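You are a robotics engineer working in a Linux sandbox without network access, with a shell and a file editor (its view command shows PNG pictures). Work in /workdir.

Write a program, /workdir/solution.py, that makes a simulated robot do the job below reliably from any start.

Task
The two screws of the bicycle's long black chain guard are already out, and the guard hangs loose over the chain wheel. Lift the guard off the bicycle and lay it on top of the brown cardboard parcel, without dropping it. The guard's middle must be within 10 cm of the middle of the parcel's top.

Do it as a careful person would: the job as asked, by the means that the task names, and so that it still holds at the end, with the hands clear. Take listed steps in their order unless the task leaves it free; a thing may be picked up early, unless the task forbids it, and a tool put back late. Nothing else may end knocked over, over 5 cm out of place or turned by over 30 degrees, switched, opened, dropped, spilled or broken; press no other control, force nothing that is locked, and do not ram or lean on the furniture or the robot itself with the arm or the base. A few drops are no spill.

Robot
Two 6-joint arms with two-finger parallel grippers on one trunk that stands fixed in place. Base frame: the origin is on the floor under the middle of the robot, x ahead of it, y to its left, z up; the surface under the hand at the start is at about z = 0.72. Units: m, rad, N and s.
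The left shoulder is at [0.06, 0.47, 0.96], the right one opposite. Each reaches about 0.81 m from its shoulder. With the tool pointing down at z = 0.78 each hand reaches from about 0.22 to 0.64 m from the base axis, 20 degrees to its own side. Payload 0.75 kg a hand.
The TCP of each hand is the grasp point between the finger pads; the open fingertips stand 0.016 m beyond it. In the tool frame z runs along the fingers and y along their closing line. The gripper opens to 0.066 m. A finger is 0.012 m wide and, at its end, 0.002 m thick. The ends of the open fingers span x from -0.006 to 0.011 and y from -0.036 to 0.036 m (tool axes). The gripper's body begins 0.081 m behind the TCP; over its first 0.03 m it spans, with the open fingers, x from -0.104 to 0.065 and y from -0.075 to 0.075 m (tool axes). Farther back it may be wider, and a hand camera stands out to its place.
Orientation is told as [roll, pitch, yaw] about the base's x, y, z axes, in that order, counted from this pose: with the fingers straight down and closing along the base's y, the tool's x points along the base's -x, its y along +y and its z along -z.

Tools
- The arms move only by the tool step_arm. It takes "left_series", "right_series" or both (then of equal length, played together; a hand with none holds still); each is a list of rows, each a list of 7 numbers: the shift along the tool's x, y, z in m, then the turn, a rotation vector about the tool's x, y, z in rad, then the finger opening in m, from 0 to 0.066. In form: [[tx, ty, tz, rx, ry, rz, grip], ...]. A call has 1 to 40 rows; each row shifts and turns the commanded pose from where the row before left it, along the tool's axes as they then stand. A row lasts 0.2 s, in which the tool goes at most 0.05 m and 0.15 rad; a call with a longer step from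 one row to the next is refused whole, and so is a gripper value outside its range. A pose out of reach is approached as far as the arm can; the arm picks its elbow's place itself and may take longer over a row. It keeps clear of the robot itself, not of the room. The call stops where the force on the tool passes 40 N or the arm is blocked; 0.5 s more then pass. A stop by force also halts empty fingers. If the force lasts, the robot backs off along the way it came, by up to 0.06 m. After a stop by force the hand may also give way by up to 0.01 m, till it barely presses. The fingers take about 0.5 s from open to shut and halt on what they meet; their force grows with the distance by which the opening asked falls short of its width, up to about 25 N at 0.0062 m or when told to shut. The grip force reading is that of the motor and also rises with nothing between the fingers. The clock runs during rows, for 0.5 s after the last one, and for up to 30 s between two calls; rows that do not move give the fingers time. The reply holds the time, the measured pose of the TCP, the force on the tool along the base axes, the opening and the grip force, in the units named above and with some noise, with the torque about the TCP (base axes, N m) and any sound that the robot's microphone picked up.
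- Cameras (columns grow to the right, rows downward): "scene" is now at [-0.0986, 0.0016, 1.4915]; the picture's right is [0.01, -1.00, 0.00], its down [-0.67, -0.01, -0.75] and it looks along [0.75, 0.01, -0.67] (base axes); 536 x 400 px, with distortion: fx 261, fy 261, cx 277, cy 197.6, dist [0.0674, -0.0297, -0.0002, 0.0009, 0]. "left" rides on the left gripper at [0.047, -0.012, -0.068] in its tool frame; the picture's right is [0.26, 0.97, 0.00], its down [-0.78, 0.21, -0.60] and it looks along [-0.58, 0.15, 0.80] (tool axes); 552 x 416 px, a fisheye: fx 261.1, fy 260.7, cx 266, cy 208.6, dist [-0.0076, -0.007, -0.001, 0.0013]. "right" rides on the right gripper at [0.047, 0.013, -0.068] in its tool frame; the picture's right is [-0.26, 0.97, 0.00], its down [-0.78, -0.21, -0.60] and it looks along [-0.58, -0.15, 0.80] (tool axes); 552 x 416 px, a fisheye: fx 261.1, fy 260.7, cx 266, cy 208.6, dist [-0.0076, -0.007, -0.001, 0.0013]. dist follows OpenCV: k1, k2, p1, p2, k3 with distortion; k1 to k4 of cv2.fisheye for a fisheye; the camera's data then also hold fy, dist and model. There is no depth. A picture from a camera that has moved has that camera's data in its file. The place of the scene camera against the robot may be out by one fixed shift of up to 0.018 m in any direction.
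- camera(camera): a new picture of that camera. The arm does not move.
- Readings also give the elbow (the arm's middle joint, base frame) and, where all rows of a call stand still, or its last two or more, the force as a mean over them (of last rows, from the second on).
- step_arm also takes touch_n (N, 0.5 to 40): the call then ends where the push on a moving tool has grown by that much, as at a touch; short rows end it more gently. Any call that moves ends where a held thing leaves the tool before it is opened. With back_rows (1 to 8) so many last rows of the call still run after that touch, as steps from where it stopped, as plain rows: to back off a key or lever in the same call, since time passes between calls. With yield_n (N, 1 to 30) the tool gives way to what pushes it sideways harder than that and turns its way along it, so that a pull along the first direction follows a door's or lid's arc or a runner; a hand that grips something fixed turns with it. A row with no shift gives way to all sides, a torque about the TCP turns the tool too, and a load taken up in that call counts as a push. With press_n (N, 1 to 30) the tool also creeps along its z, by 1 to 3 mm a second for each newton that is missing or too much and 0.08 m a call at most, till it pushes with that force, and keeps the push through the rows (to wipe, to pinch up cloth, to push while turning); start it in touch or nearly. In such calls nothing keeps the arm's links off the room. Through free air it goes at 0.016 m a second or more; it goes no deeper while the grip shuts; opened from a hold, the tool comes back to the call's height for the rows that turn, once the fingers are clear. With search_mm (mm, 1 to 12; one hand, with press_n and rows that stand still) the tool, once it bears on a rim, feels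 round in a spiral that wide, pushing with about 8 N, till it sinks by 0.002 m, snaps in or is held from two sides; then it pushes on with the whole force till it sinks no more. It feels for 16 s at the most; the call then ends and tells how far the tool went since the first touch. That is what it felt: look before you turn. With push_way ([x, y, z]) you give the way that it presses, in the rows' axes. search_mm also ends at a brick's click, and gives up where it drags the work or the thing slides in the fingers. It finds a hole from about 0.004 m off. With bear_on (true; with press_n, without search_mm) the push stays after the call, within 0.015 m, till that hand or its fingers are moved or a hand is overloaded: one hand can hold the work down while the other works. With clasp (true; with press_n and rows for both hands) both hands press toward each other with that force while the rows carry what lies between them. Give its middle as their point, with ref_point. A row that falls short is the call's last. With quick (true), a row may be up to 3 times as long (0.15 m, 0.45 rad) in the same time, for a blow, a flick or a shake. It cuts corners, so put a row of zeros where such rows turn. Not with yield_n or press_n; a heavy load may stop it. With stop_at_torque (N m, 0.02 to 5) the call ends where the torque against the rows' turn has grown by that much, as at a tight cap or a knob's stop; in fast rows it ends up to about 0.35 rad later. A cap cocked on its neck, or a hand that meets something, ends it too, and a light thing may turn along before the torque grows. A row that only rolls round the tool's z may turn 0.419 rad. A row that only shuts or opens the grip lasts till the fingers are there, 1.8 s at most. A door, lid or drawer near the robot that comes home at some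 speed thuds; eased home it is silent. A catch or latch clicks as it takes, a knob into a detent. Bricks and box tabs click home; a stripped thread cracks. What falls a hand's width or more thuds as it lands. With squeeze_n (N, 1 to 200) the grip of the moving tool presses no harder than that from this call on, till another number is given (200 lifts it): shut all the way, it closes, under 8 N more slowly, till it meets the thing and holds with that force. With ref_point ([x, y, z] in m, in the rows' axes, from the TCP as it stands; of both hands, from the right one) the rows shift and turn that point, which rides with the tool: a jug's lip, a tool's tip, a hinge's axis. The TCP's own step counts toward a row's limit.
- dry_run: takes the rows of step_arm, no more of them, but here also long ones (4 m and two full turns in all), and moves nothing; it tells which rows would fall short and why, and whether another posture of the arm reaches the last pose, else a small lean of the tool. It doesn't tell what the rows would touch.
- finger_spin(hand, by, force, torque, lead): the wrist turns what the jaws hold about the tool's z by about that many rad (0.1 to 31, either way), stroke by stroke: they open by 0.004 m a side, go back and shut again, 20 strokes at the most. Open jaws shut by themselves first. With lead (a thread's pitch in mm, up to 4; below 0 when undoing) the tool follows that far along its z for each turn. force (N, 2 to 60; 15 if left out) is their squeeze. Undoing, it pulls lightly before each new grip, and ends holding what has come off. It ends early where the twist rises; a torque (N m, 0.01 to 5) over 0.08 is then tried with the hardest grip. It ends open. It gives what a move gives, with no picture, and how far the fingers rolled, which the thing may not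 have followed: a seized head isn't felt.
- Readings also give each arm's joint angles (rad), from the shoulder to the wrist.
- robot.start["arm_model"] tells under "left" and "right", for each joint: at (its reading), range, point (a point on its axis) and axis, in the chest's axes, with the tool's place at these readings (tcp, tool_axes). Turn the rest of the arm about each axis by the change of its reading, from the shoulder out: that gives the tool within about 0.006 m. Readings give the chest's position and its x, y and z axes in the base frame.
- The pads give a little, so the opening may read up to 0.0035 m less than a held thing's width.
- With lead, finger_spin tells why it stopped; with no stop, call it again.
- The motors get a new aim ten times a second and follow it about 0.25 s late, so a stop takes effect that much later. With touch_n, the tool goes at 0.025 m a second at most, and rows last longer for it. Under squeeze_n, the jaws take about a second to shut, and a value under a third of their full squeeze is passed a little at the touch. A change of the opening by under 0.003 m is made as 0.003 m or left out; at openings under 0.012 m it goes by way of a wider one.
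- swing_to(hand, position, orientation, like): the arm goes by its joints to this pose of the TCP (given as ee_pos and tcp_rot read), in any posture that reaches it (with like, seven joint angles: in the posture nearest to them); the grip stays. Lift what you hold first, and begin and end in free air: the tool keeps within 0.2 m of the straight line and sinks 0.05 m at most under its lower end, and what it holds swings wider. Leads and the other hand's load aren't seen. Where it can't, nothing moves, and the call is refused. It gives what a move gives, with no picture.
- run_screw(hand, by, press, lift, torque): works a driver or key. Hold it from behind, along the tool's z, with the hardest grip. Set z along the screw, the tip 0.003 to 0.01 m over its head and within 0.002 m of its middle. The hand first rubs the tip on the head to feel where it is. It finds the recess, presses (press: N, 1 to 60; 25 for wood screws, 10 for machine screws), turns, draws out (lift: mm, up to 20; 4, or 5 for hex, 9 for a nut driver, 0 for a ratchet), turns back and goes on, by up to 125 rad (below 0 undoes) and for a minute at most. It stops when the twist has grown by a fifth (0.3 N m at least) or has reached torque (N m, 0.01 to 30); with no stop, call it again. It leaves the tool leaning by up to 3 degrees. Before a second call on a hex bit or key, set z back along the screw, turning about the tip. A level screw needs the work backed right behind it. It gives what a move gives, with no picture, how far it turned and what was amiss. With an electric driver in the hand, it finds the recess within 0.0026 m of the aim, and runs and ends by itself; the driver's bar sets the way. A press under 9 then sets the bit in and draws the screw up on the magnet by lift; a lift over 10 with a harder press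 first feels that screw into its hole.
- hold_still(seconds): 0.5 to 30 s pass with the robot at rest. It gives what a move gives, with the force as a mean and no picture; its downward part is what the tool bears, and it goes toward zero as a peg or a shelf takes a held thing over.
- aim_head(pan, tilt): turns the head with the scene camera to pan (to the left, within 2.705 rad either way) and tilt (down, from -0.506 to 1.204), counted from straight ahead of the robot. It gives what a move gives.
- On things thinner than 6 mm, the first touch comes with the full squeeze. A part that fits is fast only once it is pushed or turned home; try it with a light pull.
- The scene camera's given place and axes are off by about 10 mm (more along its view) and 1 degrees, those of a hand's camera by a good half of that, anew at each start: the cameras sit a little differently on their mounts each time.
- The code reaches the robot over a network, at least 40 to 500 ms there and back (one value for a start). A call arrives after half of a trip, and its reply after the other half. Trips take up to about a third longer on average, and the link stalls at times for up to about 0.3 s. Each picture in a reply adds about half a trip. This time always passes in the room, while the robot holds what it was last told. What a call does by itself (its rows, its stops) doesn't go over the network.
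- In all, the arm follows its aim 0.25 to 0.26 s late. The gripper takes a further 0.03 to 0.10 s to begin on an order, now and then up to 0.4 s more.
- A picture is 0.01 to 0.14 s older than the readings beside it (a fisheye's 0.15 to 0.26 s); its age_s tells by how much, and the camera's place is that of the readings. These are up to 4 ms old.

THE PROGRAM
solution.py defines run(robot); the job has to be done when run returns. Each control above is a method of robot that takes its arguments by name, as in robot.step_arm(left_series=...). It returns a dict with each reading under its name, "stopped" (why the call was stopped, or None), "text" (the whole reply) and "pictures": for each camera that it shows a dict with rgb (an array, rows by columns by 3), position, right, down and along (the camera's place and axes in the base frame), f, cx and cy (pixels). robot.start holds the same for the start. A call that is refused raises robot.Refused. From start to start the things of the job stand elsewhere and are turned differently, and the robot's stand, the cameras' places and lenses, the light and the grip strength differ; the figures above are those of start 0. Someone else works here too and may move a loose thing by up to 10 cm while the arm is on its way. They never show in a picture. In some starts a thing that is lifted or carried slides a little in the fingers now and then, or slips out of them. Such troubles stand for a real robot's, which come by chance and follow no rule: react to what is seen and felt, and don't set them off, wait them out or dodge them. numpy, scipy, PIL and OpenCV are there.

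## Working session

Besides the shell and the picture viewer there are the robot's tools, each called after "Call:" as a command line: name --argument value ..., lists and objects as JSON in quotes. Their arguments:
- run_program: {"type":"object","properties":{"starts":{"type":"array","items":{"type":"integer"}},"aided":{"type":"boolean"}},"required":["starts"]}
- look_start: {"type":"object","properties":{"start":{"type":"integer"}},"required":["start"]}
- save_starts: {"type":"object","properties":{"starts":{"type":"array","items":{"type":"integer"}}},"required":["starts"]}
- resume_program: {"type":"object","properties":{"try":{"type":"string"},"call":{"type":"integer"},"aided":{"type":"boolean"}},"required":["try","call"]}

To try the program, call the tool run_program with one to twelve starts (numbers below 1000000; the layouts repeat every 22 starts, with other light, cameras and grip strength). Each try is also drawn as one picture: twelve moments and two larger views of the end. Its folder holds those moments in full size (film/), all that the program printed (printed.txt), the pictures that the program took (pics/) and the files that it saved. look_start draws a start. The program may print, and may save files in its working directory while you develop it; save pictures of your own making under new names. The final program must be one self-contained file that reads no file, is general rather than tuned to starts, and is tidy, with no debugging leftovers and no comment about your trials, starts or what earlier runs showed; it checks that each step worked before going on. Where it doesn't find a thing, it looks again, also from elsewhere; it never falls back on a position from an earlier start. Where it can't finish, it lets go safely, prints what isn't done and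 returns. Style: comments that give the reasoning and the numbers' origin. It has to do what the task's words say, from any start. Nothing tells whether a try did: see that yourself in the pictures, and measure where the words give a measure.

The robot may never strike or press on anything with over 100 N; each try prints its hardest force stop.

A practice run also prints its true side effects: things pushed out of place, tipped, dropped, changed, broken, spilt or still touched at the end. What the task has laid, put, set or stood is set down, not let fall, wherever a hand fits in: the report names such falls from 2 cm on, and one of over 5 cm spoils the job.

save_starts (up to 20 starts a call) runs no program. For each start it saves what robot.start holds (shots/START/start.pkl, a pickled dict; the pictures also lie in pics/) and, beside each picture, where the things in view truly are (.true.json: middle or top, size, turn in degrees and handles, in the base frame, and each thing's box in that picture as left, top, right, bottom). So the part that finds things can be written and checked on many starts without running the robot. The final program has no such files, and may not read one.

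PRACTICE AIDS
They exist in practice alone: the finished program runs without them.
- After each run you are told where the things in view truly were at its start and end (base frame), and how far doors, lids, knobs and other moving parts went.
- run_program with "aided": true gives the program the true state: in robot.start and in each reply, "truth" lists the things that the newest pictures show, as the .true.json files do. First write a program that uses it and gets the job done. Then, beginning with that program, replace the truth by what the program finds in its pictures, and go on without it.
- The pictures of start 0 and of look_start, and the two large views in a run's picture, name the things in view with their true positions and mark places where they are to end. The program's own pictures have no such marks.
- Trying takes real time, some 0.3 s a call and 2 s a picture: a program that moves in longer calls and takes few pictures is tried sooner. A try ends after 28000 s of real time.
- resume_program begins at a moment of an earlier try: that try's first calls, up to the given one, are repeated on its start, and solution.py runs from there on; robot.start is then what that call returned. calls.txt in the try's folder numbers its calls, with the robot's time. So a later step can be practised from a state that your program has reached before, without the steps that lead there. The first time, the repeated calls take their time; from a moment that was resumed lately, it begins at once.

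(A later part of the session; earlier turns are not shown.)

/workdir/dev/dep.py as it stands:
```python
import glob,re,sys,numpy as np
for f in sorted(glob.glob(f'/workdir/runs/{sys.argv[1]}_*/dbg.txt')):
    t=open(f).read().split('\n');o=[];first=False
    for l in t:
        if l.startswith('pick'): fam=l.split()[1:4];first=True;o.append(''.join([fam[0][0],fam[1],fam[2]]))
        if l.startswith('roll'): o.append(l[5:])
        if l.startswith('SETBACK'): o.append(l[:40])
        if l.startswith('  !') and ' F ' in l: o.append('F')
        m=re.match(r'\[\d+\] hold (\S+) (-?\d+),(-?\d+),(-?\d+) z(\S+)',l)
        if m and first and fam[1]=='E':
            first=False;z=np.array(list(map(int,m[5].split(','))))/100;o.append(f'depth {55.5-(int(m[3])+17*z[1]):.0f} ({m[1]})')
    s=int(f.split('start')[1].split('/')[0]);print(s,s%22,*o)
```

Call:
run_program --starts '[1134,1143,1144,1145,1146,1147,1148,1149,1150,1151,1152,1153]'

```text
start 1134: the program ran to its end; ended at 203 s after 78 calls; force stops 3, the hardest at 40 N; side effects: none; picture: runs/138_start1134/film.png
truly, at the start (base frame, m): chain guard middle [0.555, 0.073, 1.022], turned -92.0 degrees; parcel middle [0.434, -0.14, 0.795], turned 61.0 degrees; stand catch middle [0.53, 0.481, 1.092], turned to -0.0 degrees (shut 0.0, open 90.0); rear sprocket middle [0.565, 0.447, 1.112], turned to -2.3 degrees (shut 0.0, open 360.0); rear wheel middle [0.612, 0.447, 1.112], turned to 0.0 degrees (shut 0.0, open 360.0); front wheel middle [0.572, -0.671, 1.063], turned to -0.6 degrees (shut 0.0, open 360.0); rear guard bracket middle [0.549, 0.187, 1.11], turned to 0.0 degrees (shut 0.0, open 0.0); front brake stirrup middle [0.589, -0.498, 1.407], slid to -0.0 (shut 0.0, open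 0.004); long brake rod middle [0.589, -0.235, 1.269], slid to -0.0 (shut -0.001, open 0.005); bicycle stand middle [0.611, 0.43, 0.887], turned to -0.0 degrees (shut 0.0, open 72.0)
truly, at the end (base frame, m): chain guard middle [0.438, -0.151, 0.885], turned 124.0 degrees; parcel middle [0.434, -0.14, 0.795], turned 61.0 degrees; rear sprocket middle [0.565, 0.447, 1.113], turned to -8.1 degrees (shut 0.0, open 360.0); rear wheel middle [0.612, 0.447, 1.112], turned to 0.0 degrees (shut 0.0, open 360.0); front wheel middle [0.572, -0.671, 1.062], turned to -0.6 degrees (shut 0.0, open 360.0); rear guard bracket middle [0.55, 0.187, 1.11], turned to -0.0 degrees (shut 0.0, open 0.0); front brake stirrup middle [0.589, -0.498, 1.406], slid to -0.0 (shut 0.0, open 0.004); long brake rod middle [0.589, -0.235, 1.269], slid to -0.0 (shut -0.001, open 0.005); bicycle stand middle [0.611, 0.43, 0.887], turned to -0.0 degrees (shut 0.0, open 72.0); front guard bracket middle [0.558, -0.15, 1.087], turned to 0.0 degrees (shut 0.0, open 0.0)
truly, parts that move: stand catch turns from 0 (shut) to 90 (open) degrees: -0 at the start, -0 to -0 on the way, -0 at the end; rear sprocket turns from 0 (shut) to 360 (open) degrees: -2.3 at the start, -8.1 to -2.3 on the way, -8.1 at the end; rear wheel turns from 0 (shut) to 360 (open) degrees: 0 at the start, 0 to 0 on the way, 0 at the end; front wheel turns from 0 (shut) to 360 (open) degrees: -0.6 at the start, -0.6 to -0.6 on the way, -0.6 at the end; rear guard bracket turns from 0 (shut) to 0 (open) degrees: 0 at the start, 0 to 0 on the way, -0 at the end; front brake stirrup slides from 0 (shut) to 4 (open) mm: -0 at the start, -0 to -0 on the way, -0 at the end; long brake rod slides from -1 (shut) to 5 (open) mm: -0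 at the start, -0 to -0 on the way, -0 at the end; bicycle stand turns from 0 (shut) to 72 (open) degrees: -0 at the start, -0 to -0 on the way, -0 at the end
The guard lies on the parcel.

start 1143: the program ran to its end; ended at 113 s after 51 calls; force stops 0; side effects: none; picture: runs/138_start1143/film.png
truly, at the start (base frame, m): chain guard middle [0.555, 0.273, 1.022], turned -92.0 degrees; parcel middle [0.385, 0.036, 0.795], turned -44.0 degrees; rear guard bracket middle [0.549, 0.387, 1.11], turned to 0.0 degrees (shut 0.0, open 0.0); front wheel middle [0.572, -0.471, 1.063], turned to -0.6 degrees (shut 0.0, open 360.0); rear sprocket middle [0.565, 0.647, 1.112], turned to -2.3 degrees (shut 0.0, open 360.0); right pedal middle [0.462, 0.282, 0.942], turned to 0.0 degrees (shut 0.0, open 360.0); rear wheel middle [0.612, 0.647, 1.112], turned to 0.0 degrees (shut 0.0, open 360.0); rear brake stirrup middle [0.609, 0.292, 1.053], slid to -0.0 (shut 0.0, open 0.004); front brake stirrup middle [0.589, -0.298, 1.407], slid to -0.0 (shut 0.0, open 0.004); flat screwdriver middle [0.356, -0.524, 0.731], turned -30.0 degrees; bicycle middle [0.612, 0.374, 1.34], turned -90.0 degrees; bicycle stand middle [0.611, 0.63, 0.887], turned to -0.0 degrees (shut 0.0, open 72.0)
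truly, at the end (base frame, m): chain guard middle [0.389, 0.037, 0.885], turned -84.0 degrees; parcel middle [0.385, 0.036, 0.795], turned -44.0 degrees; rear guard bracket middle [0.55, 0.388, 1.11], turned to -0.0 degrees (shut 0.0, open 0.0); front wheel middle [0.572, -0.471, 1.063], turned to -0.6 degrees (shut 0.0, open 360.0); rear sprocket middle [0.565, 0.647, 1.113], turned to -4.2 degrees (shut 0.0, open 360.0); right pedal middle [0.462, 0.28, 0.94], turned to 0.0 degrees (shut 0.0, open 360.0); rear wheel middle [0.612, 0.647, 1.112], turned to 0.0 degrees (shut 0.0, open 360.0); rear brake stirrup middle [0.61, 0.292, 1.053], slid to -0.0 (shut 0.0, open 0.004); front brake stirrup middle [0.589, -0.298, 1.407], slid to -0.0 (shut 0.0, open 0.004); flat screwdriver middle [0.356, -0.524, 0.731], turned -30.0 degrees; bicycle middle [0.612, 0.374, 1.34], turned -90.0 degrees
truly, parts that move: rear guard bracket turns from 0 (shut) to 0 (open) degrees: 0 at the start, 0 to 0 on the way, -0 at the end; front wheel turns from 0 (shut) to 360 (open) degrees: -0.6 at the start, -0.6 to -0.6 on the way, -0.6 at the end; rear sprocket turns from 0 (shut) to 360 (open) degrees: -2.3 at the start, -4.2 to -2.3 on the way, -4.2 at the end; right pedal turns from 0 (shut) to 360 (open) degrees: 0 at the start, 0 to 0 on the way, 0 at the end; rear wheel turns from 0 (shut) to 360 (open) degrees: 0 at the start, 0 to 0 on the way, 0 at the end; rear brake stirrup slides from 0 (shut) to 4 (open) mm: -0 at the start, -0 to -0 on the way, -0 at the end; front brake stirrup slides from 0 (shut) to 4 (open) mm: -0 at the start, -0 to -0 on the way, -0 at the end; bicycle stand turns from 0 (shut) to 72 (open) degrees: -0 at the start, -0 to -0 on the way, -0 at the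 end
The guard lies on the parcel.

start 1144: the program ran to its end; ended at 132 s after 55 calls; force stops 0; side effects: none; picture: runs/138_start1144/film.png
truly, at the start (base frame, m): chain guard middle [0.605, 0.323, 1.022], turned -92.0 degrees; parcel middle [0.441, -0.056, 0.795], turned 61.0 degrees; rear guard bracket middle [0.599, 0.437, 1.11], turned to 0.0 degrees (shut 0.0, open 0.0); right pedal middle [0.512, 0.332, 0.942], turned to 0.0 degrees (shut 0.0, open 360.0); front wheel middle [0.622, -0.421, 1.063], turned to -0.6 degrees (shut 0.0, open 360.0); rear sprocket middle [0.615, 0.697, 1.112], turned to -2.3 degrees (shut 0.0, open 360.0); rear brake stirrup middle [0.659, 0.342, 1.053], slid to -0.0 (shut 0.0, open 0.004); rear wheel middle [0.662, 0.697, 1.112], turned to 0.0 degrees (shut 0.0, open 360.0); flat screwdriver middle [0.406, -0.474, 0.731], turned -30.0 degrees
truly, at the end (base frame, m): chain guard middle [0.42, -0.069, 0.885], turned -121.0 degrees; parcel middle [0.441, -0.056, 0.795], turned 61.0 degrees; rear guard bracket middle [0.6, 0.437, 1.11], turned to -0.0 degrees (shut 0.0, open 0.0); front wheel middle [0.622, -0.421, 1.063], turned to -0.6 degrees (shut 0.0, open 360.0); right pedal middle [0.512, 0.33, 0.94], turned to 0.0 degrees (shut 0.0, open 360.0); rear sprocket middle [0.615, 0.697, 1.113], turned to -4.4 degrees (shut 0.0, open 360.0); rear brake stirrup middle [0.66, 0.342, 1.053], slid to -0.0 (shut 0.0, open 0.004); flat screwdriver middle [0.406, -0.474, 0.731], turned -30.0 degrees; rear wheel middle [0.662, 0.697, 1.112], turned to 0.0 degrees (shut 0.0, open 360.0)
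truly, parts that move: rear guard bracket turns from 0 (shut) to 0 (open) degrees: 0 at the start, 0 to 0 on the way, -0 at the end; right pedal turns from 0 (shut) to 360 (open) degrees: 0 at the start, 0 to 0 on the way, 0 at the end; front wheel turns from 0 (shut) to 360 (open) degrees: -0.6 at the start, -0.6 to -0.6 on the way, -0.6 at the end; rear sprocket turns from 0 (shut) to 360 (open) degrees: -2.3 at the start, -4.4 to -2.3 on the way, -4.4 at the end; rear brake stirrup slides from 0 (shut) to 4 (open) mm: -0 at the start, -0 to -0 on the way, -0 at the end; rear wheel turns from 0 (shut) to 360 (open) degrees: 0 at the start, 0 to 0 on the way, 0 at the end; pedal crank turns from 0 (shut) to 360 (open) degrees: -1 at the start, -1.8 to -1 on the way, -1.8 at the end; bicycle stand turns from 0 (shut) to 72 (open) degrees: -0 at the start, -0 to -0 on the way, -0 at the end
The guard lies on the parcel.

start 1145: the program ran to its end; ended at 180 s after 80 calls; force stops 0; side effects: none; picture: runs/138_start1145/film.png
truly, at the start (base frame, m): chain guard middle [0.555, 0.073, 1.022], turned -92.0 degrees; parcel middle [0.374, -0.302, 0.795], turned 119.0 degrees; stand catch middle [0.53, 0.481, 1.092], turned to -0.0 degrees (shut 0.0, open 90.0); rear sprocket middle [0.565, 0.447, 1.112], turned to -2.3 degrees (shut 0.0, open 360.0); rear wheel middle [0.612, 0.447, 1.112], turned to 0.0 degrees (shut 0.0, open 360.0); front wheel middle [0.572, -0.671, 1.063], turned to -0.6 degrees (shut 0.0, open 360.0); rear guard bracket middle [0.549, 0.187, 1.11], turned to 0.0 degrees (shut 0.0, open 0.0); front brake stirrup middle [0.589, -0.498, 1.407], slid to -0.0 (shut 0.0, open 0.004); long brake rod middle [0.589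, -0.235, 1.269], slid to -0.0 (shut -0.001, open 0.005); upper bell crank middle [0.59, -0.375, 1.423], turned to -0.0 degrees (shut -3.0, open 15.0); bicycle stand middle [0.611, 0.43, 0.887], turned to -0.0 degrees (shut 0.0, open 72.0)
truly, at the end (base frame, m): chain guard middle [0.392, -0.288, 0.885], turned 75.0 degrees; parcel middle [0.374, -0.302, 0.795], turned 119.0 degrees; rear wheel middle [0.612, 0.447, 1.112], turned to 0.0 degrees (shut 0.0, open 360.0); front wheel middle [0.572, -0.671, 1.062], turned to -0.6 degrees (shut 0.0, open 360.0); front brake stirrup middle [0.588, -0.498, 1.406], slid to -0.0 (shut 0.0, open 0.004); rear guard bracket middle [0.549, 0.187, 1.11], turned to -0.0 degrees (shut 0.0, open 0.0); long brake rod middle [0.589, -0.235, 1.269], slid to -0.0 (shut -0.001, open 0.005); upper bell crank middle [0.59, -0.375, 1.423], turned to -0.0 degrees (shut -3.0, open 15.0); front guard bracket middle [0.558, -0.15, 1.087], turned to 0.0 degrees (shut 0.0, open 0.0); bicycle stand middle [0.611, 0.43, 0.887], turned to -0.0 degrees (shut 0.0, open 72.0)
truly, parts that move: stand catch turns from 0 (shut) to 90 (open) degrees: -0 at the start, -0 to -0 on the way, -0 at the end; rear sprocket turns from 0 (shut) to 360 (open) degrees: -2.3 at the start, -4.3 to -2.3 on the way, -4.2 at the end; rear wheel turns from 0 (shut) to 360 (open) degrees: 0 at the start, 0 to 0 on the way, 0 at the end; front wheel turns from 0 (shut) to 360 (open) degrees: -0.6 at the start, -0.6 to -0.6 on the way, -0.6 at the end; rear guard bracket turns from 0 (shut) to 0 (open) degrees: 0 at the start, 0 to 0 on the way, -0 at the end; front brake stirrup slides from 0 (shut) to 4 (open) mm: -0 at the start, -0 to -0 on the way, -0 at the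 end; long brake rod slides from -1 (shut) to 5 (open) mm: -0 at the start, -0 to -0 on the way, -0 at the end; upper bell crank turns from -3 (shut) to 15 (open) degrees: -0 at the start, -0 to -0 on the way, -0 at the end
The guard lies on the parcel.

start 1146: the program ran to its end; ended at 176 s after 79 calls; force stops 0; side effects: none; picture: runs/138_start1146/film.png
truly, at the start (base frame, m): chain guard middle [0.555, 0.273, 1.022], turned -92.0 degrees; parcel middle [0.486, -0.033, 0.795], turned 112.0 degrees; rear guard bracket middle [0.549, 0.387, 1.11], turned to 0.0 degrees (shut 0.0, open 0.0); front wheel middle [0.572, -0.471, 1.063], turned to -0.6 degrees (shut 0.0, open 360.0); rear sprocket middle [0.565, 0.647, 1.112], turned to -2.3 degrees (shut 0.0, open 360.0); right pedal middle [0.462, 0.282, 0.942], turned to 0.0 degrees (shut 0.0, open 360.0); rear wheel middle [0.612, 0.647, 1.112], turned to 0.0 degrees (shut 0.0, open 360.0); rear brake stirrup middle [0.609, 0.292, 1.053], slid to -0.0 (shut 0.0, open 0.004); front brake stirrup middle [0.589, -0.298, 1.407], slid to -0.0 (shut 0.0, open 0.004); flat screwdriver middle [0.356, -0.524, 0.731], turned -30.0 degrees; bicycle middle [0.612, 0.374, 1.34], turned -90.0 degrees; bicycle stand middle [0.611, 0.63, 0.887], turned to -0.0 degrees (shut 0.0, open 72.0)
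truly, at the end (base frame, m): chain guard middle [0.491, -0.034, 0.885], turned 116.0 degrees; parcel middle [0.486, -0.033, 0.795], turned 112.0 degrees; rear guard bracket middle [0.55, 0.388, 1.11], turned to -0.0 degrees (shut 0.0, open 0.0); front wheel middle [0.572, -0.471, 1.063], turned to -0.6 degrees (shut 0.0, open 360.0); rear sprocket middle [0.565, 0.647, 1.113], turned to -4.4 degrees (shut 0.0, open 360.0); right pedal middle [0.462, 0.28, 0.94], turned to 0.0 degrees (shut 0.0, open 360.0); rear wheel middle [0.612, 0.647, 1.112], turned to 0.0 degrees (shut 0.0, open 360.0); rear brake stirrup middle [0.61, 0.292, 1.053], slid to -0.0 (shut 0.0, open 0.004); front brake stirrup middle [0.59, -0.298, 1.407], slid to -0.0 (shut 0.0, open 0.004); bicycle middle [0.613, 0.374, 1.34], turned -90.0 degrees; flat screwdriver middle [0.356, -0.524, 0.731], turned -30.0 degrees
truly, parts that move: rear guard bracket turns from 0 (shut) to 0 (open) degrees: 0 at the start, 0 to 0 on the way, -0 at the end; front wheel turns from 0 (shut) to 360 (open) degrees: -0.6 at the start, -0.6 to -0.6 on the way, -0.6 at the end; rear sprocket turns from 0 (shut) to 360 (open) degrees: -2.3 at the start, -4.4 to -2.3 on the way, -4.4 at the end; right pedal turns from 0 (shut) to 360 (open) degrees: 0 at the start, 0 to 0 on the way, 0 at the end; rear wheel turns from 0 (shut) to 360 (open) degrees: 0 at the start, 0 to 0 on the way, 0 at the end; rear brake stirrup slides from 0 (shut) to 4 (open) mm: -0 at the start, -0 to -0 on the way, -0 at the end; front brake stirrup slides from 0 (shut) to 4 (open) mm: -0 at the start, -0 to -0 on the way, -0 at the end; bicycle stand turns from 0 (shut) to 72 (open) degrees: -0 at the start, -0 to -0 on the way, -0 at the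 end
The guard lies on the parcel.

start 1147: the program ran to its end; ended at 227 s after 100 calls; force stops 0; side effects: none; picture: runs/138_start1147/film.png
truly, at the start (base frame, m): chain guard middle [0.705, 0.223, 1.022], turned -92.0 degrees; parcel middle [0.534, -0.097, 0.795], turned 102.0 degrees; stand catch middle [0.68, 0.631, 1.092], turned to -0.0 degrees (shut 0.0, open 90.0); rear guard bracket middle [0.699, 0.337, 1.11], turned to 0.0 degrees (shut 0.0, open 0.0); front wheel middle [0.722, -0.521, 1.063], turned to -0.6 degrees (shut 0.0, open 360.0); rear sprocket middle [0.715, 0.597, 1.112], turned to -2.3 degrees (shut 0.0, open 360.0); right pedal middle [0.612, 0.232, 0.942], turned to 0.0 degrees (shut 0.0, open 360.0)
truly, at the end (base frame, m): chain guard middle [0.552, -0.09, 0.885], turned 122.0 degrees; parcel middle [0.534, -0.097, 0.795], turned 102.0 degrees; stand catch middle [0.68, 0.631, 1.092], turned to -0.0 degrees (shut 0.0, open 90.0); rear guard bracket middle [0.699, 0.337, 1.11], turned to -0.0 degrees (shut 0.0, open 0.0); front wheel middle [0.722, -0.521, 1.062], turned to -0.6 degrees (shut 0.0, open 360.0); rear sprocket middle [0.715, 0.597, 1.112], turned to -3.8 degrees (shut 0.0, open 360.0)
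truly, parts that move: stand catch turns from 0 (shut) to 90 (open) degrees: -0 at the start, -0 to -0 on the way, -0 at the end; rear guard bracket turns from 0 (shut) to 0 (open) degrees: 0 at the start, 0 to 0 on the way, -0 at the end; front wheel turns from 0 (shut) to 360 (open) degrees: -0.6 at the start, -0.6 to -0.6 on the way, -0.6 at the end; rear sprocket turns from 0 (shut) to 360 (open) degrees: -2.3 at the start, -3.8 to -2.3 on the way, -3.8 at the end; right pedal turns from 0 (shut) to 360 (open) degrees: 0 at the start, 0 to 0 on the way, 0 at the end; rear brake stirrup slides from 0 (shut) to 4 (open) mm: -0 at the start, -0 to -0 on the way, -0 at the end; rear wheel turns from 0 (shut) to 360 (open) degrees: 0 at the start, 0 to 0 on the way, 0 at the end; pedal crank turns from 0 (shut) to 360 (open) degrees: -1 at the start, -1.6 to -1 on the way, -1.6 at the end
Setback: the fingers missed the guard
The guard lies on the parcel.

start 1148: the program ran to its end; ended at 176 s after 83 calls; force stops 3, the hardest at 40 N; side effects: none; picture: runs/138_start1148/film.png
truly, at the start (base frame, m): chain guard middle [0.605, 0.123, 1.022], turned -92.0 degrees; parcel middle [0.456, -0.118, 0.795], turned 30.0 degrees; stand catch middle [0.58, 0.531, 1.092], turned to -0.0 degrees (shut 0.0, open 90.0); rear sprocket middle [0.615, 0.497, 1.112], turned to -2.3 degrees (shut 0.0, open 360.0); rear wheel middle [0.662, 0.497, 1.112], turned to 0.0 degrees (shut 0.0, open 360.0); front wheel middle [0.622, -0.621, 1.063], turned to -0.6 degrees (shut 0.0, open 360.0); rear guard bracket middle [0.599, 0.237, 1.11], turned to 0.0 degrees (shut 0.0, open 0.0); front brake stirrup middle [0.639, -0.448, 1.407], slid to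 -0.0 (shut 0.0, open 0.004)
truly, at the end (base frame, m): chain guard middle [0.484, -0.085, 0.885], turned 161.0 degrees; parcel middle [0.456, -0.118, 0.795], turned 30.0 degrees; stand catch middle [0.58, 0.531, 1.092], turned to -0.0 degrees (shut 0.0, open 90.0); rear sprocket middle [0.615, 0.497, 1.113], turned to -4.3 degrees (shut 0.0, open 360.0); front wheel middle [0.622, -0.621, 1.063], turned to -0.6 degrees (shut 0.0, open 360.0); rear wheel middle [0.662, 0.497, 1.112], turned to 0.0 degrees (shut 0.0, open 360.0); rear guard bracket middle [0.6, 0.237, 1.11], turned to -0.0 degrees (shut 0.0, open 0.0); front brake stirrup middle [0.639, -0.448, 1.407], slid to -0.0 (shut 0.0, open 0.004)
truly, parts that move: stand catch turns from 0 (shut) to 90 (open) degrees: -0 at the start, -0 to -0 on the way, -0 at the end; rear sprocket turns from 0 (shut) to 360 (open) degrees: -2.3 at the start, -4.3 to -2.3 on the way, -4.3 at the end; rear wheel turns from 0 (shut) to 360 (open) degrees: 0 at the start, 0 to 0 on the way, 0 at the end; front wheel turns from 0 (shut) to 360 (open) degrees: -0.6 at the start, -0.6 to -0.6 on the way, -0.6 at the end; rear guard bracket turns from 0 (shut) to 0 (open) degrees: 0 at the start, 0 to 0 on the way, -0 at the end; front brake stirrup slides from 0 (shut) to 4 (open) mm: -0 at the start, -0 to -0 on the way, -0 at the end; right pedal turns from 0 (shut) to 360 (open) degrees: 0 at the start, 0 to 0 on the way, 0 at the end; rear brake stirrup slides from 0 (shut) to 4 (open) mm: -0 at the start, -0 to -0 on the way, -0 at the end
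The guard lies on the parcel.

start 1149: the program ran to its end; ended at 127 s after 60 calls; force stops 4, the hardest at 40 N; side effects: none; picture: runs/138_start1149/film.png
truly, at the start (base frame, m): chain guard middle [0.657, -0.129, 1.022], turned -137.0 degrees; parcel middle [0.402, -0.173, 0.795], turned -128.0 degrees; long brake rod middle [0.462, -0.371, 1.269], slid to -0.0 (shut -0.001, open 0.005); front brake stirrup middle [0.276, -0.556, 1.407], slid to -0.0 (shut 0.0, open 0.004); front wheel middle [0.142, -0.667, 1.063], turned to -0.6 degrees (shut 0.0, open 360.0); left pedal middle [0.618, -0.459, 1.174], turned to 0.0 degrees (shut 0.0, open 360.0); pedal crank middle [0.598, -0.249, 1.058], turned to -1.0 degrees (shut 0.0, open 360.0); handlebar middle [0.37, -0.516, 1.536], turned to -41.6 degrees (shut -62.0, open 62.0)
truly, at the end (base frame, m): chain guard middle [0.433, -0.167, 0.885], turned -98.0 degrees; parcel middle [0.403, -0.173, 0.795], turned -129.0 degrees; long brake rod middle [0.462, -0.371, 1.269], slid to -0.0 (shut -0.001, open 0.005); front guard bracket middle [0.5, -0.289, 1.087], turned to 0.0 degrees (shut 0.0, open 0.0); lower bell crank middle [0.545, -0.285, 1.101], turned to -0.0 degrees (shut -1.0, open 5.0); front brake stirrup middle [0.276, -0.556, 1.406], slid to -0.0 (shut 0.0, open 0.004); front wheel middle [0.142, -0.667, 1.062], turned to -0.6 degrees (shut 0.0, open 360.0); pedal crank middle [0.598, -0.249, 1.058], turned to -17.5 degrees (shut 0.0, open 360.0); left pedal middle [0.645, -0.431, 1.208], turned to 0.0 degrees (shut 0.0, open 360.0); handlebar middle [0.369, -0.516, 1.536], turned to -41.8 degrees (shut -62.0, open 62.0)
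truly, parts that move: long brake rod slides from -1 (shut) to 5 (open) mm: -0 at the start, -0 to -0 on the way, -0 at the end; front brake stirrup slides from 0 (shut) to 4 (open) mm: -0 at the start, -0 to -0 on the way, -0 at the end; front wheel turns from 0 (shut) to 360 (open) degrees: -0.6 at the start, -0.6 to -0.6 on the way, -0.6 at the end; left pedal turns from 0 (shut) to 360 (open) degrees: 0 at the start, 0 to 0 on the way, 0 at the end; pedal crank turns from 0 (shut) to 360 (open) degrees: -1 at the start, -17.5 to -1 on the way, -17.5 at the end; handlebar turns from -62 (shut) to 62 (open) degrees: -41.6 at the start, -41.8 to -41.6 on the way, -41.8 at the end; rear brake stirrup slides from 0 (shut) to 4 (open) mm: -0 at the start, -0 to -0 on the way, -0 at the end; right pedal turns from 0 (shut) to 360 (open) degrees: 0 at the start, 0 to 0 on the way, 0 at the end
The guard lies on the parcel.

start 1150: the program ran to its end; ended at 116 s after 55 calls; force stops 0; side effects: none; picture: runs/138_start1150/film.png
truly, at the start (base frame, m): chain guard middle [0.655, 0.273, 1.022], turned -92.0 degrees; parcel middle [0.466, -0.122, 0.795], turned -155.0 degrees; rear guard bracket middle [0.649, 0.387, 1.11], turned to 0.0 degrees (shut 0.0, open 0.0); front wheel middle [0.672, -0.471, 1.063], turned to -0.6 degrees (shut 0.0, open 360.0); right pedal middle [0.562, 0.282, 0.942], turned to 0.0 degrees (shut 0.0, open 360.0); stand catch middle [0.63, 0.681, 1.092], turned to -0.0 degrees (shut 0.0, open 90.0); rear sprocket middle [0.665, 0.647, 1.112], turned to -2.3 degrees (shut 0.0, open 360.0); flat screwdriver middle [0.456, -0.524, 0.731], turned -30.0 degrees; rear wheel middle [0.712, 0.647, 1.112], turned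 to 0.0 degrees (shut 0.0, open 360.0)
truly, at the end (base frame, m): chain guard middle [0.449, -0.136, 0.885], turned -144.0 degrees; parcel middle [0.466, -0.122, 0.795], turned -155.0 degrees; rear guard bracket middle [0.649, 0.387, 1.11], turned to -0.0 degrees (shut 0.0, open 0.0); front wheel middle [0.672, -0.471, 1.062], turned to -0.6 degrees (shut 0.0, open 360.0); right pedal middle [0.562, 0.275, 0.935], turned to 0.0 degrees (shut 0.0, open 360.0); rear sprocket middle [0.665, 0.647, 1.112], turned to -9.7 degrees (shut 0.0, open 360.0); flat screwdriver middle [0.456, -0.524, 0.731], turned -30.0 degrees
truly, parts that move: rear guard bracket turns from 0 (shut) to 0 (open) degrees: 0 at the start, 0 to 0 on the way, -0 at the end; front wheel turns from 0 (shut) to 360 (open) degrees: -0.6 at the start, -0.6 to -0.6 on the way, -0.6 at the end; right pedal turns from 0 (shut) to 360 (open) degrees: 0 at the start, 0 to 0 on the way, 0 at the end; stand catch turns from 0 (shut) to 90 (open) degrees: -0 at the start, -0 to -0 on the way, -0 at the end; rear sprocket turns from 0 (shut) to 360 (open) degrees: -2.3 at the start, -9.7 to -2.3 on the way, -9.7 at the end; rear wheel turns from 0 (shut) to 360 (open) degrees: 0 at the start, 0 to 0 on the way, 0 at the end; rear brake stirrup slides from 0 (shut) to 4 (open) mm: -0 at the start, -0 to -0 on the way, -0 at the end; pedal crank turns from 0 (shut) to 360 (open) degrees: -1 at the start, -4 to -1 on the way, -4 at the end
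The guard lies on the parcel.

start 1151: the program ran to its end; ended at 207 s after 83 calls; force stops 1, the hardest at 40 N; side effects: none; picture: runs/138_start1151/film.png
truly, at the start (base frame, m): chain guard middle [0.624, 0.162, 1.022], turned -47.0 degrees; parcel middle [0.685, -0.166, 0.795], turned -137.0 degrees; bicycle stand middle [0.411, 0.453, 0.887], turned to -0.0 degrees (shut 0.0, open 72.0); brown rag middle [0.467, 0.345, 0.735], its own corners [[0.486, 0.395, 0.721], [0.418, 0.438, 0.72], [0.439, 0.34, 0.721], [0.545, 0.351, 0.722]], 25% lying open; short screw middle [0.585, 0.376, 0.724], turned -15.0 degrees; stand catch middle [0.317, 0.432, 1.092], turned to -0.0 degrees (shut 0.0, open 90.0); pliers handle middle [0.637, 0.335, 0.729], turned to -0.0 degrees (shut -13.0, open 22.0); combination pliers middle [0.651, 0.36, 0.728], turned -45.0 degrees; rear sprocket middle [0.366, 0.433, 1.112], turned to -2.3 degrees (shut 0.0, open 360.0); rear wheel middle [0.399, 0.466, 1.112], turned to 0.0 degrees (shut 0.0, open 360.0); right pedal middle [0.552, 0.102, 0.942], turned to 0.0 degrees (shut 0.0, open 360.0)
truly, at the end (base frame, m): chain guard middle [0.662, -0.139, 0.885], turned 142.0 degrees; parcel middle [0.685, -0.166, 0.795], turned -137.0 degrees; stand catch middle [0.317, 0.432, 1.092], turned to -0.0 degrees (shut 0.0, open 90.0); rear sprocket middle [0.366, 0.432, 1.112], turned to -42.0 degrees (shut 0.0, open 360.0); rear wheel middle [0.399, 0.466, 1.112], turned to 0.0 degrees (shut 0.0, open 360.0); rear guard bracket middle [0.539, 0.238, 1.11], turned to -0.0 degrees (shut 0.0, open 0.0); bicycle stand middle [0.411, 0.453, 0.887], turned to -0.0 degrees (shut 0.0, open 72.0);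 rear brake stirrup middle [0.649, 0.213, 1.053], slid to -0.0 (shut 0.0, open 0.004)
truly, parts that move: bicycle stand turns from 0 (shut) to 72 (open) degrees: -0 at the start, -0 to -0 on the way, -0 at the end; stand catch turns from 0 (shut) to 90 (open) degrees: -0 at the start, -0 to -0 on the way, -0 at the end; pliers handle turns from -13 (shut) to 22 (open) degrees: -0 at the start, -0 to -0 on the way, -0 at the end; rear sprocket turns from 0 (shut) to 360 (open) degrees: -2.3 at the start, -42 to -2.3 on the way, -42 at the end; rear wheel turns from 0 (shut) to 360 (open) degrees: 0 at the start, 0 to 0 on the way, 0 at the end; right pedal turns from 0 (shut) to 360 (open) degrees: 0 at the start, 0 to 10.2 on the way, 10.2 at the end; rear guard bracket turns from 0 (shut) to 0 (open) degrees: 0 at the start, 0 to 0 on the way, -0 at the end; rear brake stirrup slides from 0 (shut) to 4 (open) mm: -0 at the start, -0 to -0 on the way, -0 at the end
The guard lies on the parcel.

start 1152: the program ran to its end; ended at 110 s after 48 calls; force stops 0; side effects: none; picture: runs/138_start1152/film.png
truly, at the start (base frame, m): chain guard middle [0.452, -0.411, 0.905], turned -146.0 degrees; parcel middle [0.578, -0.226, 0.795], turned -111.0 degrees; front guard bracket middle [0.395, -0.534, 1.087], turned to -0.0 degrees (shut 0.0, open 0.0); long brake rod middle [0.357, -0.616, 1.269], slid to -0.0 (shut -0.001, open 0.005); pedal crank middle [0.493, -0.494, 1.058], turned to -54.6 degrees (shut 0.0, open 360.0); right pedal middle [0.387, -0.407, 0.88], turned to 56.1 degrees (shut 0.0, open 360.0); rear brake stirrup middle [0.603, -0.399, 1.053], slid to -0.0 (shut 0.0, open 0.004); left pedal middle [0.617, -0.599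, 1.236], turned to 0.4 degrees (shut 0.0, open 360.0); upper bell crank middle [0.259, -0.715, 1.423], turned to -0.0 degrees (shut -3.0, open 15.0); rear guard bracket middle [0.628, -0.289, 1.11], turned to -0.0 degrees (shut 0.0, open 0.0); front brake stirrup middle [0.171, -0.8, 1.406], slid to -0.0 (shut 0.0, open 0.004); bicycle middle [0.663, -0.343, 1.34], turned -135.0 degrees
truly, at the end (base frame, m): chain guard middle [0.571, -0.24, 0.885], turned -60.0 degrees; parcel middle [0.578, -0.226, 0.795], turned -111.0 degrees; front guard bracket middle [0.395, -0.534, 1.087], turned to -0.0 degrees (shut 0.0, open 0.0); long brake rod middle [0.357, -0.616, 1.269], slid to -0.0 (shut -0.001, open 0.005); pedal crank middle [0.493, -0.494, 1.058], turned to -54.9 degrees (shut 0.0, open 360.0); right pedal middle [0.387, -0.408, 0.881], turned to 56.4 degrees (shut 0.0, open 360.0); rear brake stirrup middle [0.603, -0.399, 1.053], slid to -0.0 (shut 0.0, open 0.004); left pedal middle [0.618, -0.599, 1.236], turned to 0.4 degrees (shut 0.0, open 360.0); upper bell crank middle [0.259, -0.715, 1.423], turned to -0.0 degrees (shut -3.0, open 15.0); rear guard bracket middle [0.628, -0.289, 1.11], turned to -0.0 degrees (shut 0.0, open 0.0); bicycle middle [0.663, -0.343, 1.34], turned -135.0 degrees
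truly, parts that move: front guard bracket turns from 0 (shut) to 0 (open) degrees: -0 at the start, -0 to -0 on the way, -0 at the end; long brake rod slides from -1 (shut) to 5 (open) mm: -0 at the start, -0 to -0 on the way, -0 at the end; pedal crank turns from 0 (shut) to 360 (open) degrees: -54.6 at the start, -54.9 to -54.6 on the way, -54.9 at the end; right pedal turns from 0 (shut) to 360 (open) degrees: 56.1 at the start, 56.1 to 56.4 on the way, 56.4 at the end; rear brake stirrup slides from 0 (shut) to 4 (open) mm: -0 at the start, -0 to -0 on the way, -0 at the end; left pedal turns from 0 (shut) to 360 (open) degrees: 0.4 at the start, 0.4 to 0.4 on the way, 0.4 at the end; upper bell crank turns from -3 (shut) to 15 (open) degrees: -0 at the start, -0 to -0 on the way, -0 at the end; rear guard bracket turns from 0 (shut) to 0 (open) degrees: -0 at the start, -0 to -0 on the way, -0 at the end
The guard lies on the parcel.

start 1153: the program ran to its end; ended at 174 s after 79 calls; force stops 1, the hardest at 40 N; side effects: none; picture: runs/138_start1153/film.png
truly, at the start (base frame, m): chain guard middle [0.705, 0.223, 1.022], turned -92.0 degrees; parcel middle [0.556, -0.077, 0.795], turned -148.0 degrees; stand catch middle [0.68, 0.631, 1.092], turned to -0.0 degrees (shut 0.0, open 90.0); rear guard bracket middle [0.699, 0.337, 1.11], turned to 0.0 degrees (shut 0.0, open 0.0); front wheel middle [0.722, -0.521, 1.063], turned to -0.6 degrees (shut 0.0, open 360.0); rear sprocket middle [0.715, 0.597, 1.112], turned to -2.3 degrees (shut 0.0, open 360.0); right pedal middle [0.612, 0.232, 0.942], turned to 0.0 degrees (shut 0.0, open 360.0)
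truly, at the end (base frame, m): chain guard middle [0.571, -0.063, 0.885], turned 165.0 degrees; parcel middle [0.556, -0.077, 0.795], turned -148.0 degrees; stand catch middle [0.68, 0.631, 1.092], turned to -0.0 degrees (shut 0.0, open 90.0); rear guard bracket middle [0.699, 0.337, 1.11], turned to -0.0 degrees (shut 0.0, open 0.0); front wheel middle [0.722, -0.521, 1.062], turned to -0.6 degrees (shut 0.0, open 360.0); rear sprocket middle [0.715, 0.597, 1.112], turned to -4.1 degrees (shut 0.0, open 360.0)
truly, parts that move: stand catch turns from 0 (shut) to 90 (open) degrees: -0 at the start, -0 to -0 on the way, -0 at the end; rear guard bracket turns from 0 (shut) to 0 (open) degrees: 0 at the start, 0 to 0 on the way, -0 at the end; front wheel turns from 0 (shut) to 360 (open) degrees: -0.6 at the start, -0.6 to -0.6 on the way, -0.6 at the end; rear sprocket turns from 0 (shut) to 360 (open) degrees: -2.3 at the start, -4.1 to -2.3 on the way, -4.1 at the end; right pedal turns from 0 (shut) to 360 (open) degrees: 0 at the start, 0 to 0 on the way, 0 at the end; rear brake stirrup slides from 0 (shut) to 4 (open) mm: -0 at the start, -0 to -0 on the way, -0 at the end; rear wheel turns from 0 (shut) to 360 (open) degrees: 0 at the start, 0 to 0 on the way, 0 at the end; pedal crank turns from 0 (shut) to 360 (open) degrees: -1 at the start, -1.7 to -1 on the way, -1.7 at the end
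The guard lies on the parcel.
```

```bash
cd /workdir && python3 dev/dep.py 138; for s in 1151 1147; do echo == $s; cut -c1-150 runs/138_start$s/dbg.txt | head -48; done; echo == 1134; grep -A22 hand_over runs/138_start1134/dbg.txt | cut -c1-150
```

```text
1134 12 lE45 11.0 8.0 [0.3 0.4 0.6 0.9 1.3 1.8] F F F depth 20 (0.66)
1143 21 lE41 10.0 10.0 [0.  0.  0.  0.1 0.2 0.4] depth 16 (0.78)
1144 0 lE40 11.0 10.0 [0.  0.  0.  0.1 0.2 0.4] depth 20 (0.76)
1145 1 lE70 14.0 10.0 [0.4 0.5 0.6 0.8 1.1 1.5] depth 18 (0.69)
1146 2 lE40 12.0 10.0 [0.  0.  0.  0.1 0.2 0.3] depth 19 (0.84)
1147 3 lE73 13.0 4.0 [1.  1.3 1.7 2.3 3.1 4.4] depth 16 (0.76) SETBACK the fingers missed the guard
1148 4 lE45 10.0 6.0 [0.4 0.6 0.9 1.2 1.7 2.3] F F F depth 16 (0.75)
1149 5 rE104 F F depth 12 (0.72) F F
1150 6 lE72 17.0 10.0 [0.  0.  0.  0.1 0.3 0.6] depth 25 (0.78)
1151 7 lE24 9.0 9.0 [1.2 1.3 1.5 1.7 2.  2.3] F depth 16 (0.78)
1152 8 rF46
1153 9 lE73 13.0 4.0 [1.1 1.4 1.8 2.4 3.2 4.7] F depth 15 (0.79)
== 1151
[0] survey [ 632  167 1020] [ 693 -156] s2.00 z-0.30 cr221
crank 221
pick left E 24 [5.6 6.1 6.7 7.5]
[1] see 0.82 -3,100,114
[2] see 0.83 -5,96,97
[3] see 0.69 15,89,23
[4] see 0.75 32,64,12
 in [1 1 0] [0 0 0] w58
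#22 grip
shut 0.0409
roll 9.0 9.0 [1.2 1.3 1.5 1.7 2.  2.3]
 [-1 -2  1] [ 2 -1  0] w38
  ! t62 n8 row 6  F e40 p[ 632  145 1072] q[0.62, 0.48, 1.2, -0.77, 0.52, 0.39] f[-2 -4  1]
 [-2 -4 -1] [0 0 0] w35
 [-2 -4 -1] [ 0  0 -1] w34
 [-1 -1 -4] [ 0  0 -1] w34
 [ 5 11  5] [-1  0  1] w29
 [4 8 2] [-1  0  1] w29
 [ 1  0 -3] [0 0 0] w29
 [ 1  0 -1] [0 0 0] w29
#35 lay
[5] parcel 1.00 [ 0.711 -0.144  0.87 ] tilt0
[6] hold 0.78 45,55,2 z38,-92,-12
cost inf
#39 hand_over
meet 2.4 4 [[0.97, -0.1, -0.22], [0.13, 0.98, 0.14], [0.2, -0.16, 0.97], [0.41, 0.03, 1.2]]
[7] hold 0.85 45,55,2 z38,-92,-11
[8] see 0.82 51,-83,127
[9] see 0.81 34,-96,110
[10] see 0.73 28,-56,41
 in [ 0 -1 -1] [0 0 0] w40
shut 0.0025
[11] hold 0.36 28,-2,15 z-1,100,-1
[12] hold 0.89 28,-1,13 z2,100,2
cost 6.0
place c6.0 at[-20  20  42] roll140 yaw96
[13] parcel 1.00 [ 0.709 -0.144  0.87 ] tilt0
[14] hold 1.00 29,1,15 z3,100,-2
place c5.6 at[-20  20  46] roll130 yaw96
 [ 1 -3  4] [ 1  0 -1] w3
 [-1  2  1] [0 0 0] w40
 [-3  2 -2] [0 1 0] w40
[15] left 0.42 30,20,8
gap 0.028
 [0 0 0] [0 0 0] w40
[16] survey [ 703 -118  872] [ 709 -143] s1.49 z-1.00 cr221
crank 234
== 1147
[0] survey [ 703  234 1023] [543 -91] s2.00 z-0.29 cr221
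crank 221
pick left E 73 [3.  3.2 3.3 3.7 3.7]
[1] see 0.87 -5,102,109
[2] see 0.90 9,93,106
[3] see 0.83 25,87,31
[4] see 0.81 35,62,15
 in [0 1 1] [0 0 0] w58
#20 grip
shut 0.045
roll 13.0 4.0 [1.  1.3 1.7 2.3 3.1 4.4]
 [0 1 2] [-1  0  0] w42
 [  1   0 -13] [1 1 0] w38
 [  1  -1 -11] [1 1 0] w38
 [-5 -8 24] [-2  0  0] w31
 [0 0 7] [-1 -1  0] w31
 [ 2  2 -1] [0 0 0] w30
 [-1  0 -1] [0 0 0] w30
 [-1  0  4] [0 0 0] w30
 [-1  1  2] [0 0 0] w30
#32 lay
[5] parcel 1.00 [ 0.543 -0.107  0.87 ] tilt0
[6] hold 0.76 45,56,1 z31,-95,-7
cost 4.7
#36 hand_over
meet 2.4 3 [[0.67, -0.26, 0.7], [0.28, 0.96, 0.08], [-0.69, 0.14, 0.71], [0.46, -0.0, 1.09]]
[7] hold 0.75 45,57,1 z32,-95,-7
[8] see 0.86 48,-87,119
[9] see 0.95 41,-53,42
 in [ 2 -2 -5] [-1  0  0] w41
shut 0.0
SETBACK the fingers missed the guard
#55 lay
[10] parcel 1.00 [ 0.543 -0.107  0.87 ] tilt0
[11] hold 0.55 45,60,-1 z39,-91,-12
cost 4.8
#59 hand_over
meet 1.9 3 [[0.67, -0.26, 0.7], [0.28, 0.96, 0.08], [-0.69, 0.14, 0.71], [0.46, -0.0, 1.09]]
[12] hold 0.61 43,42,-1 z51,-85,-12
[13] see 0.82 52,-58,145
[14] see 0.85 47,-95,121
[15] see 0.86 40,-53,41
 in [-1  0 -1] [0 0 0] w40
shut 0.0027
[16] hold 0.37 31,-3,14 z-18,98,1
[17] hold 0.88 31,-2,14 z-18,98,1
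cost 1.7
place c1.7 at[ 20 -20  46] roll130 yaw24
== 1134
#38 hand_over
meet 2.2 3 [[0.73, 0.03, 0.69], [-0.09, 0.99, 0.06], [-0.68, -0.11, 0.72], [0.32, -0.15, 1.13]]
[7] hold 0.79 42,52,1 z18,-98,-2
[8] see 0.91 40,-91,121
[9] see 0.88 42,-50,47
 in [-3  3  2] [ 1 -1  1] w41
shut 0.0068
  ! t124 n4 rt e12 p[ 335 -104 1170] q[1.0, 0.35, 1.47, 2.25, 0.54, -1.38] f[ 0 -2  2]
[10] hold 0.43 31,-0,16 z-55,83,-8
[11] hold 0.82 33,-0,15 z-51,86,-3
cost 2.2
place c2.2 at[20  0 46] roll130 yaw72
[12] parcel 1.00 [ 0.427 -0.147  0.87 ] tilt0
[13] hold 0.85 33,-0,15 z-53,85,-3
place c1.7 at[20  0 46] roll130 yaw72
 [2 2 7] [ 0 -1  1] w5
 [1 2 8] [0 0 0] w40
 [1 2 6] [1 0 0] w40
[14] left 0.31 37,25,12
gap 0.023
 [0 0 0] [0 0 0] w40
[15] survey [ 433 -158  887] [ 428 -149] s1.81 z-1.00 cr221
crank 221
```

```bash
cd /workdir && cat dev/vm.py | head -30; python3 dev/vm.py 138:1147:8,9,11,12 && ls runs/138_start1147/pics | tr '\n' ' '; sed -n 44,62p runs/138_start1147/calls.txt | tr '\n' ';'
```

```text
from data import *
import sys,glob
ims=[]
for a in sys.argv[1:]:
    r,s,idx=a.split(':');L=pickle.load(open(f'../runs/{int(r):03d}_start{s}/log.pkl','rb'))
    for i in map(int,idx.split(',')):
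        h,lens,place,us,N=L[i][:5];v=View(lens);v.place=place;m=L[i][5] if len(L[i])>5 else 'guard';m={'guard':GUARD,'lit':LIT_GUARD,'parcel':PARCEL,'bike':BICYCLE}[m]
        ims.append(draw(v,[(apply(N,m.edges(apply(inverse(N),v.eye))[::2,0]),(0,255,0))] if N is not None else [],mask=False,text=f'{s}:{i} {h if isinstance(h,str) else ""}'))
save(mont(ims,min(3,len(ims)),(520,392)))
44 93.8 s step_arm;45 94.8 s step_arm;46 96.0 s hold_still;47 96.1 s camera;48 101.6 s step_arm;49 102.9 s step_arm;50 104.2 s step_arm;51 105.9 s step_arm;52 107.5 s step_arm;53 107.7 s camera;54 110.9 s step_arm;55 117.2 s step_arm;56 118.4 s aim_head;57 118.6 s camera;58 120.7 s hold_still;59 120.8 s camera;60 124.8 s step_arm;61 126.0 s hold_still;62 126.2 s camera;Traceback (most recent call last):
  File "/workdir/dev/vm.py", line 1, in <module>
    from data import *
  File "/workdir/dev/data.py", line 4, in <module>
    MOUNT={h:mount(h) for h in HANDS}
             ~~~~~^^^
  File "/workdir/dev/fing.py", line 8, in mount
    s=pickle.load(open(f'../shots/{i}/start.pkl','rb'));L.append(inv(tcp(s,h))@campose(s['pictures'][h]))
                  ~~~~^^^^^^^^^^^^^^^^^^^^^^^^^^^^^^^^
FileNotFoundError: [Errno 2] No such file or directory: '../shots/0/start.pkl'
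```

View /workdir/pics/a.jpg

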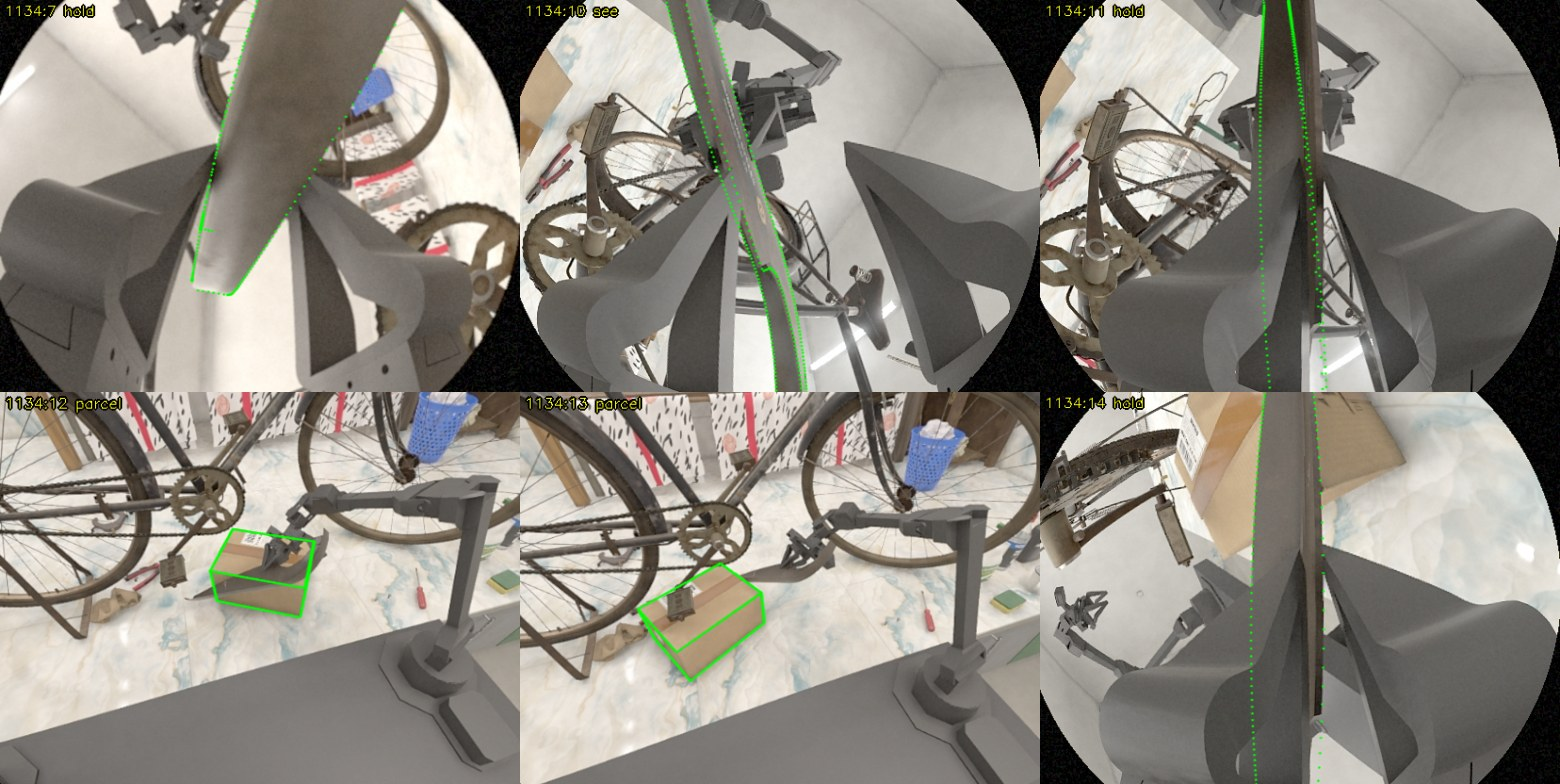

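```bash
cd /workdir/dev && python3 vm.py 138:1147:7,8,9,11,12,15
```

```text
(no output)
```

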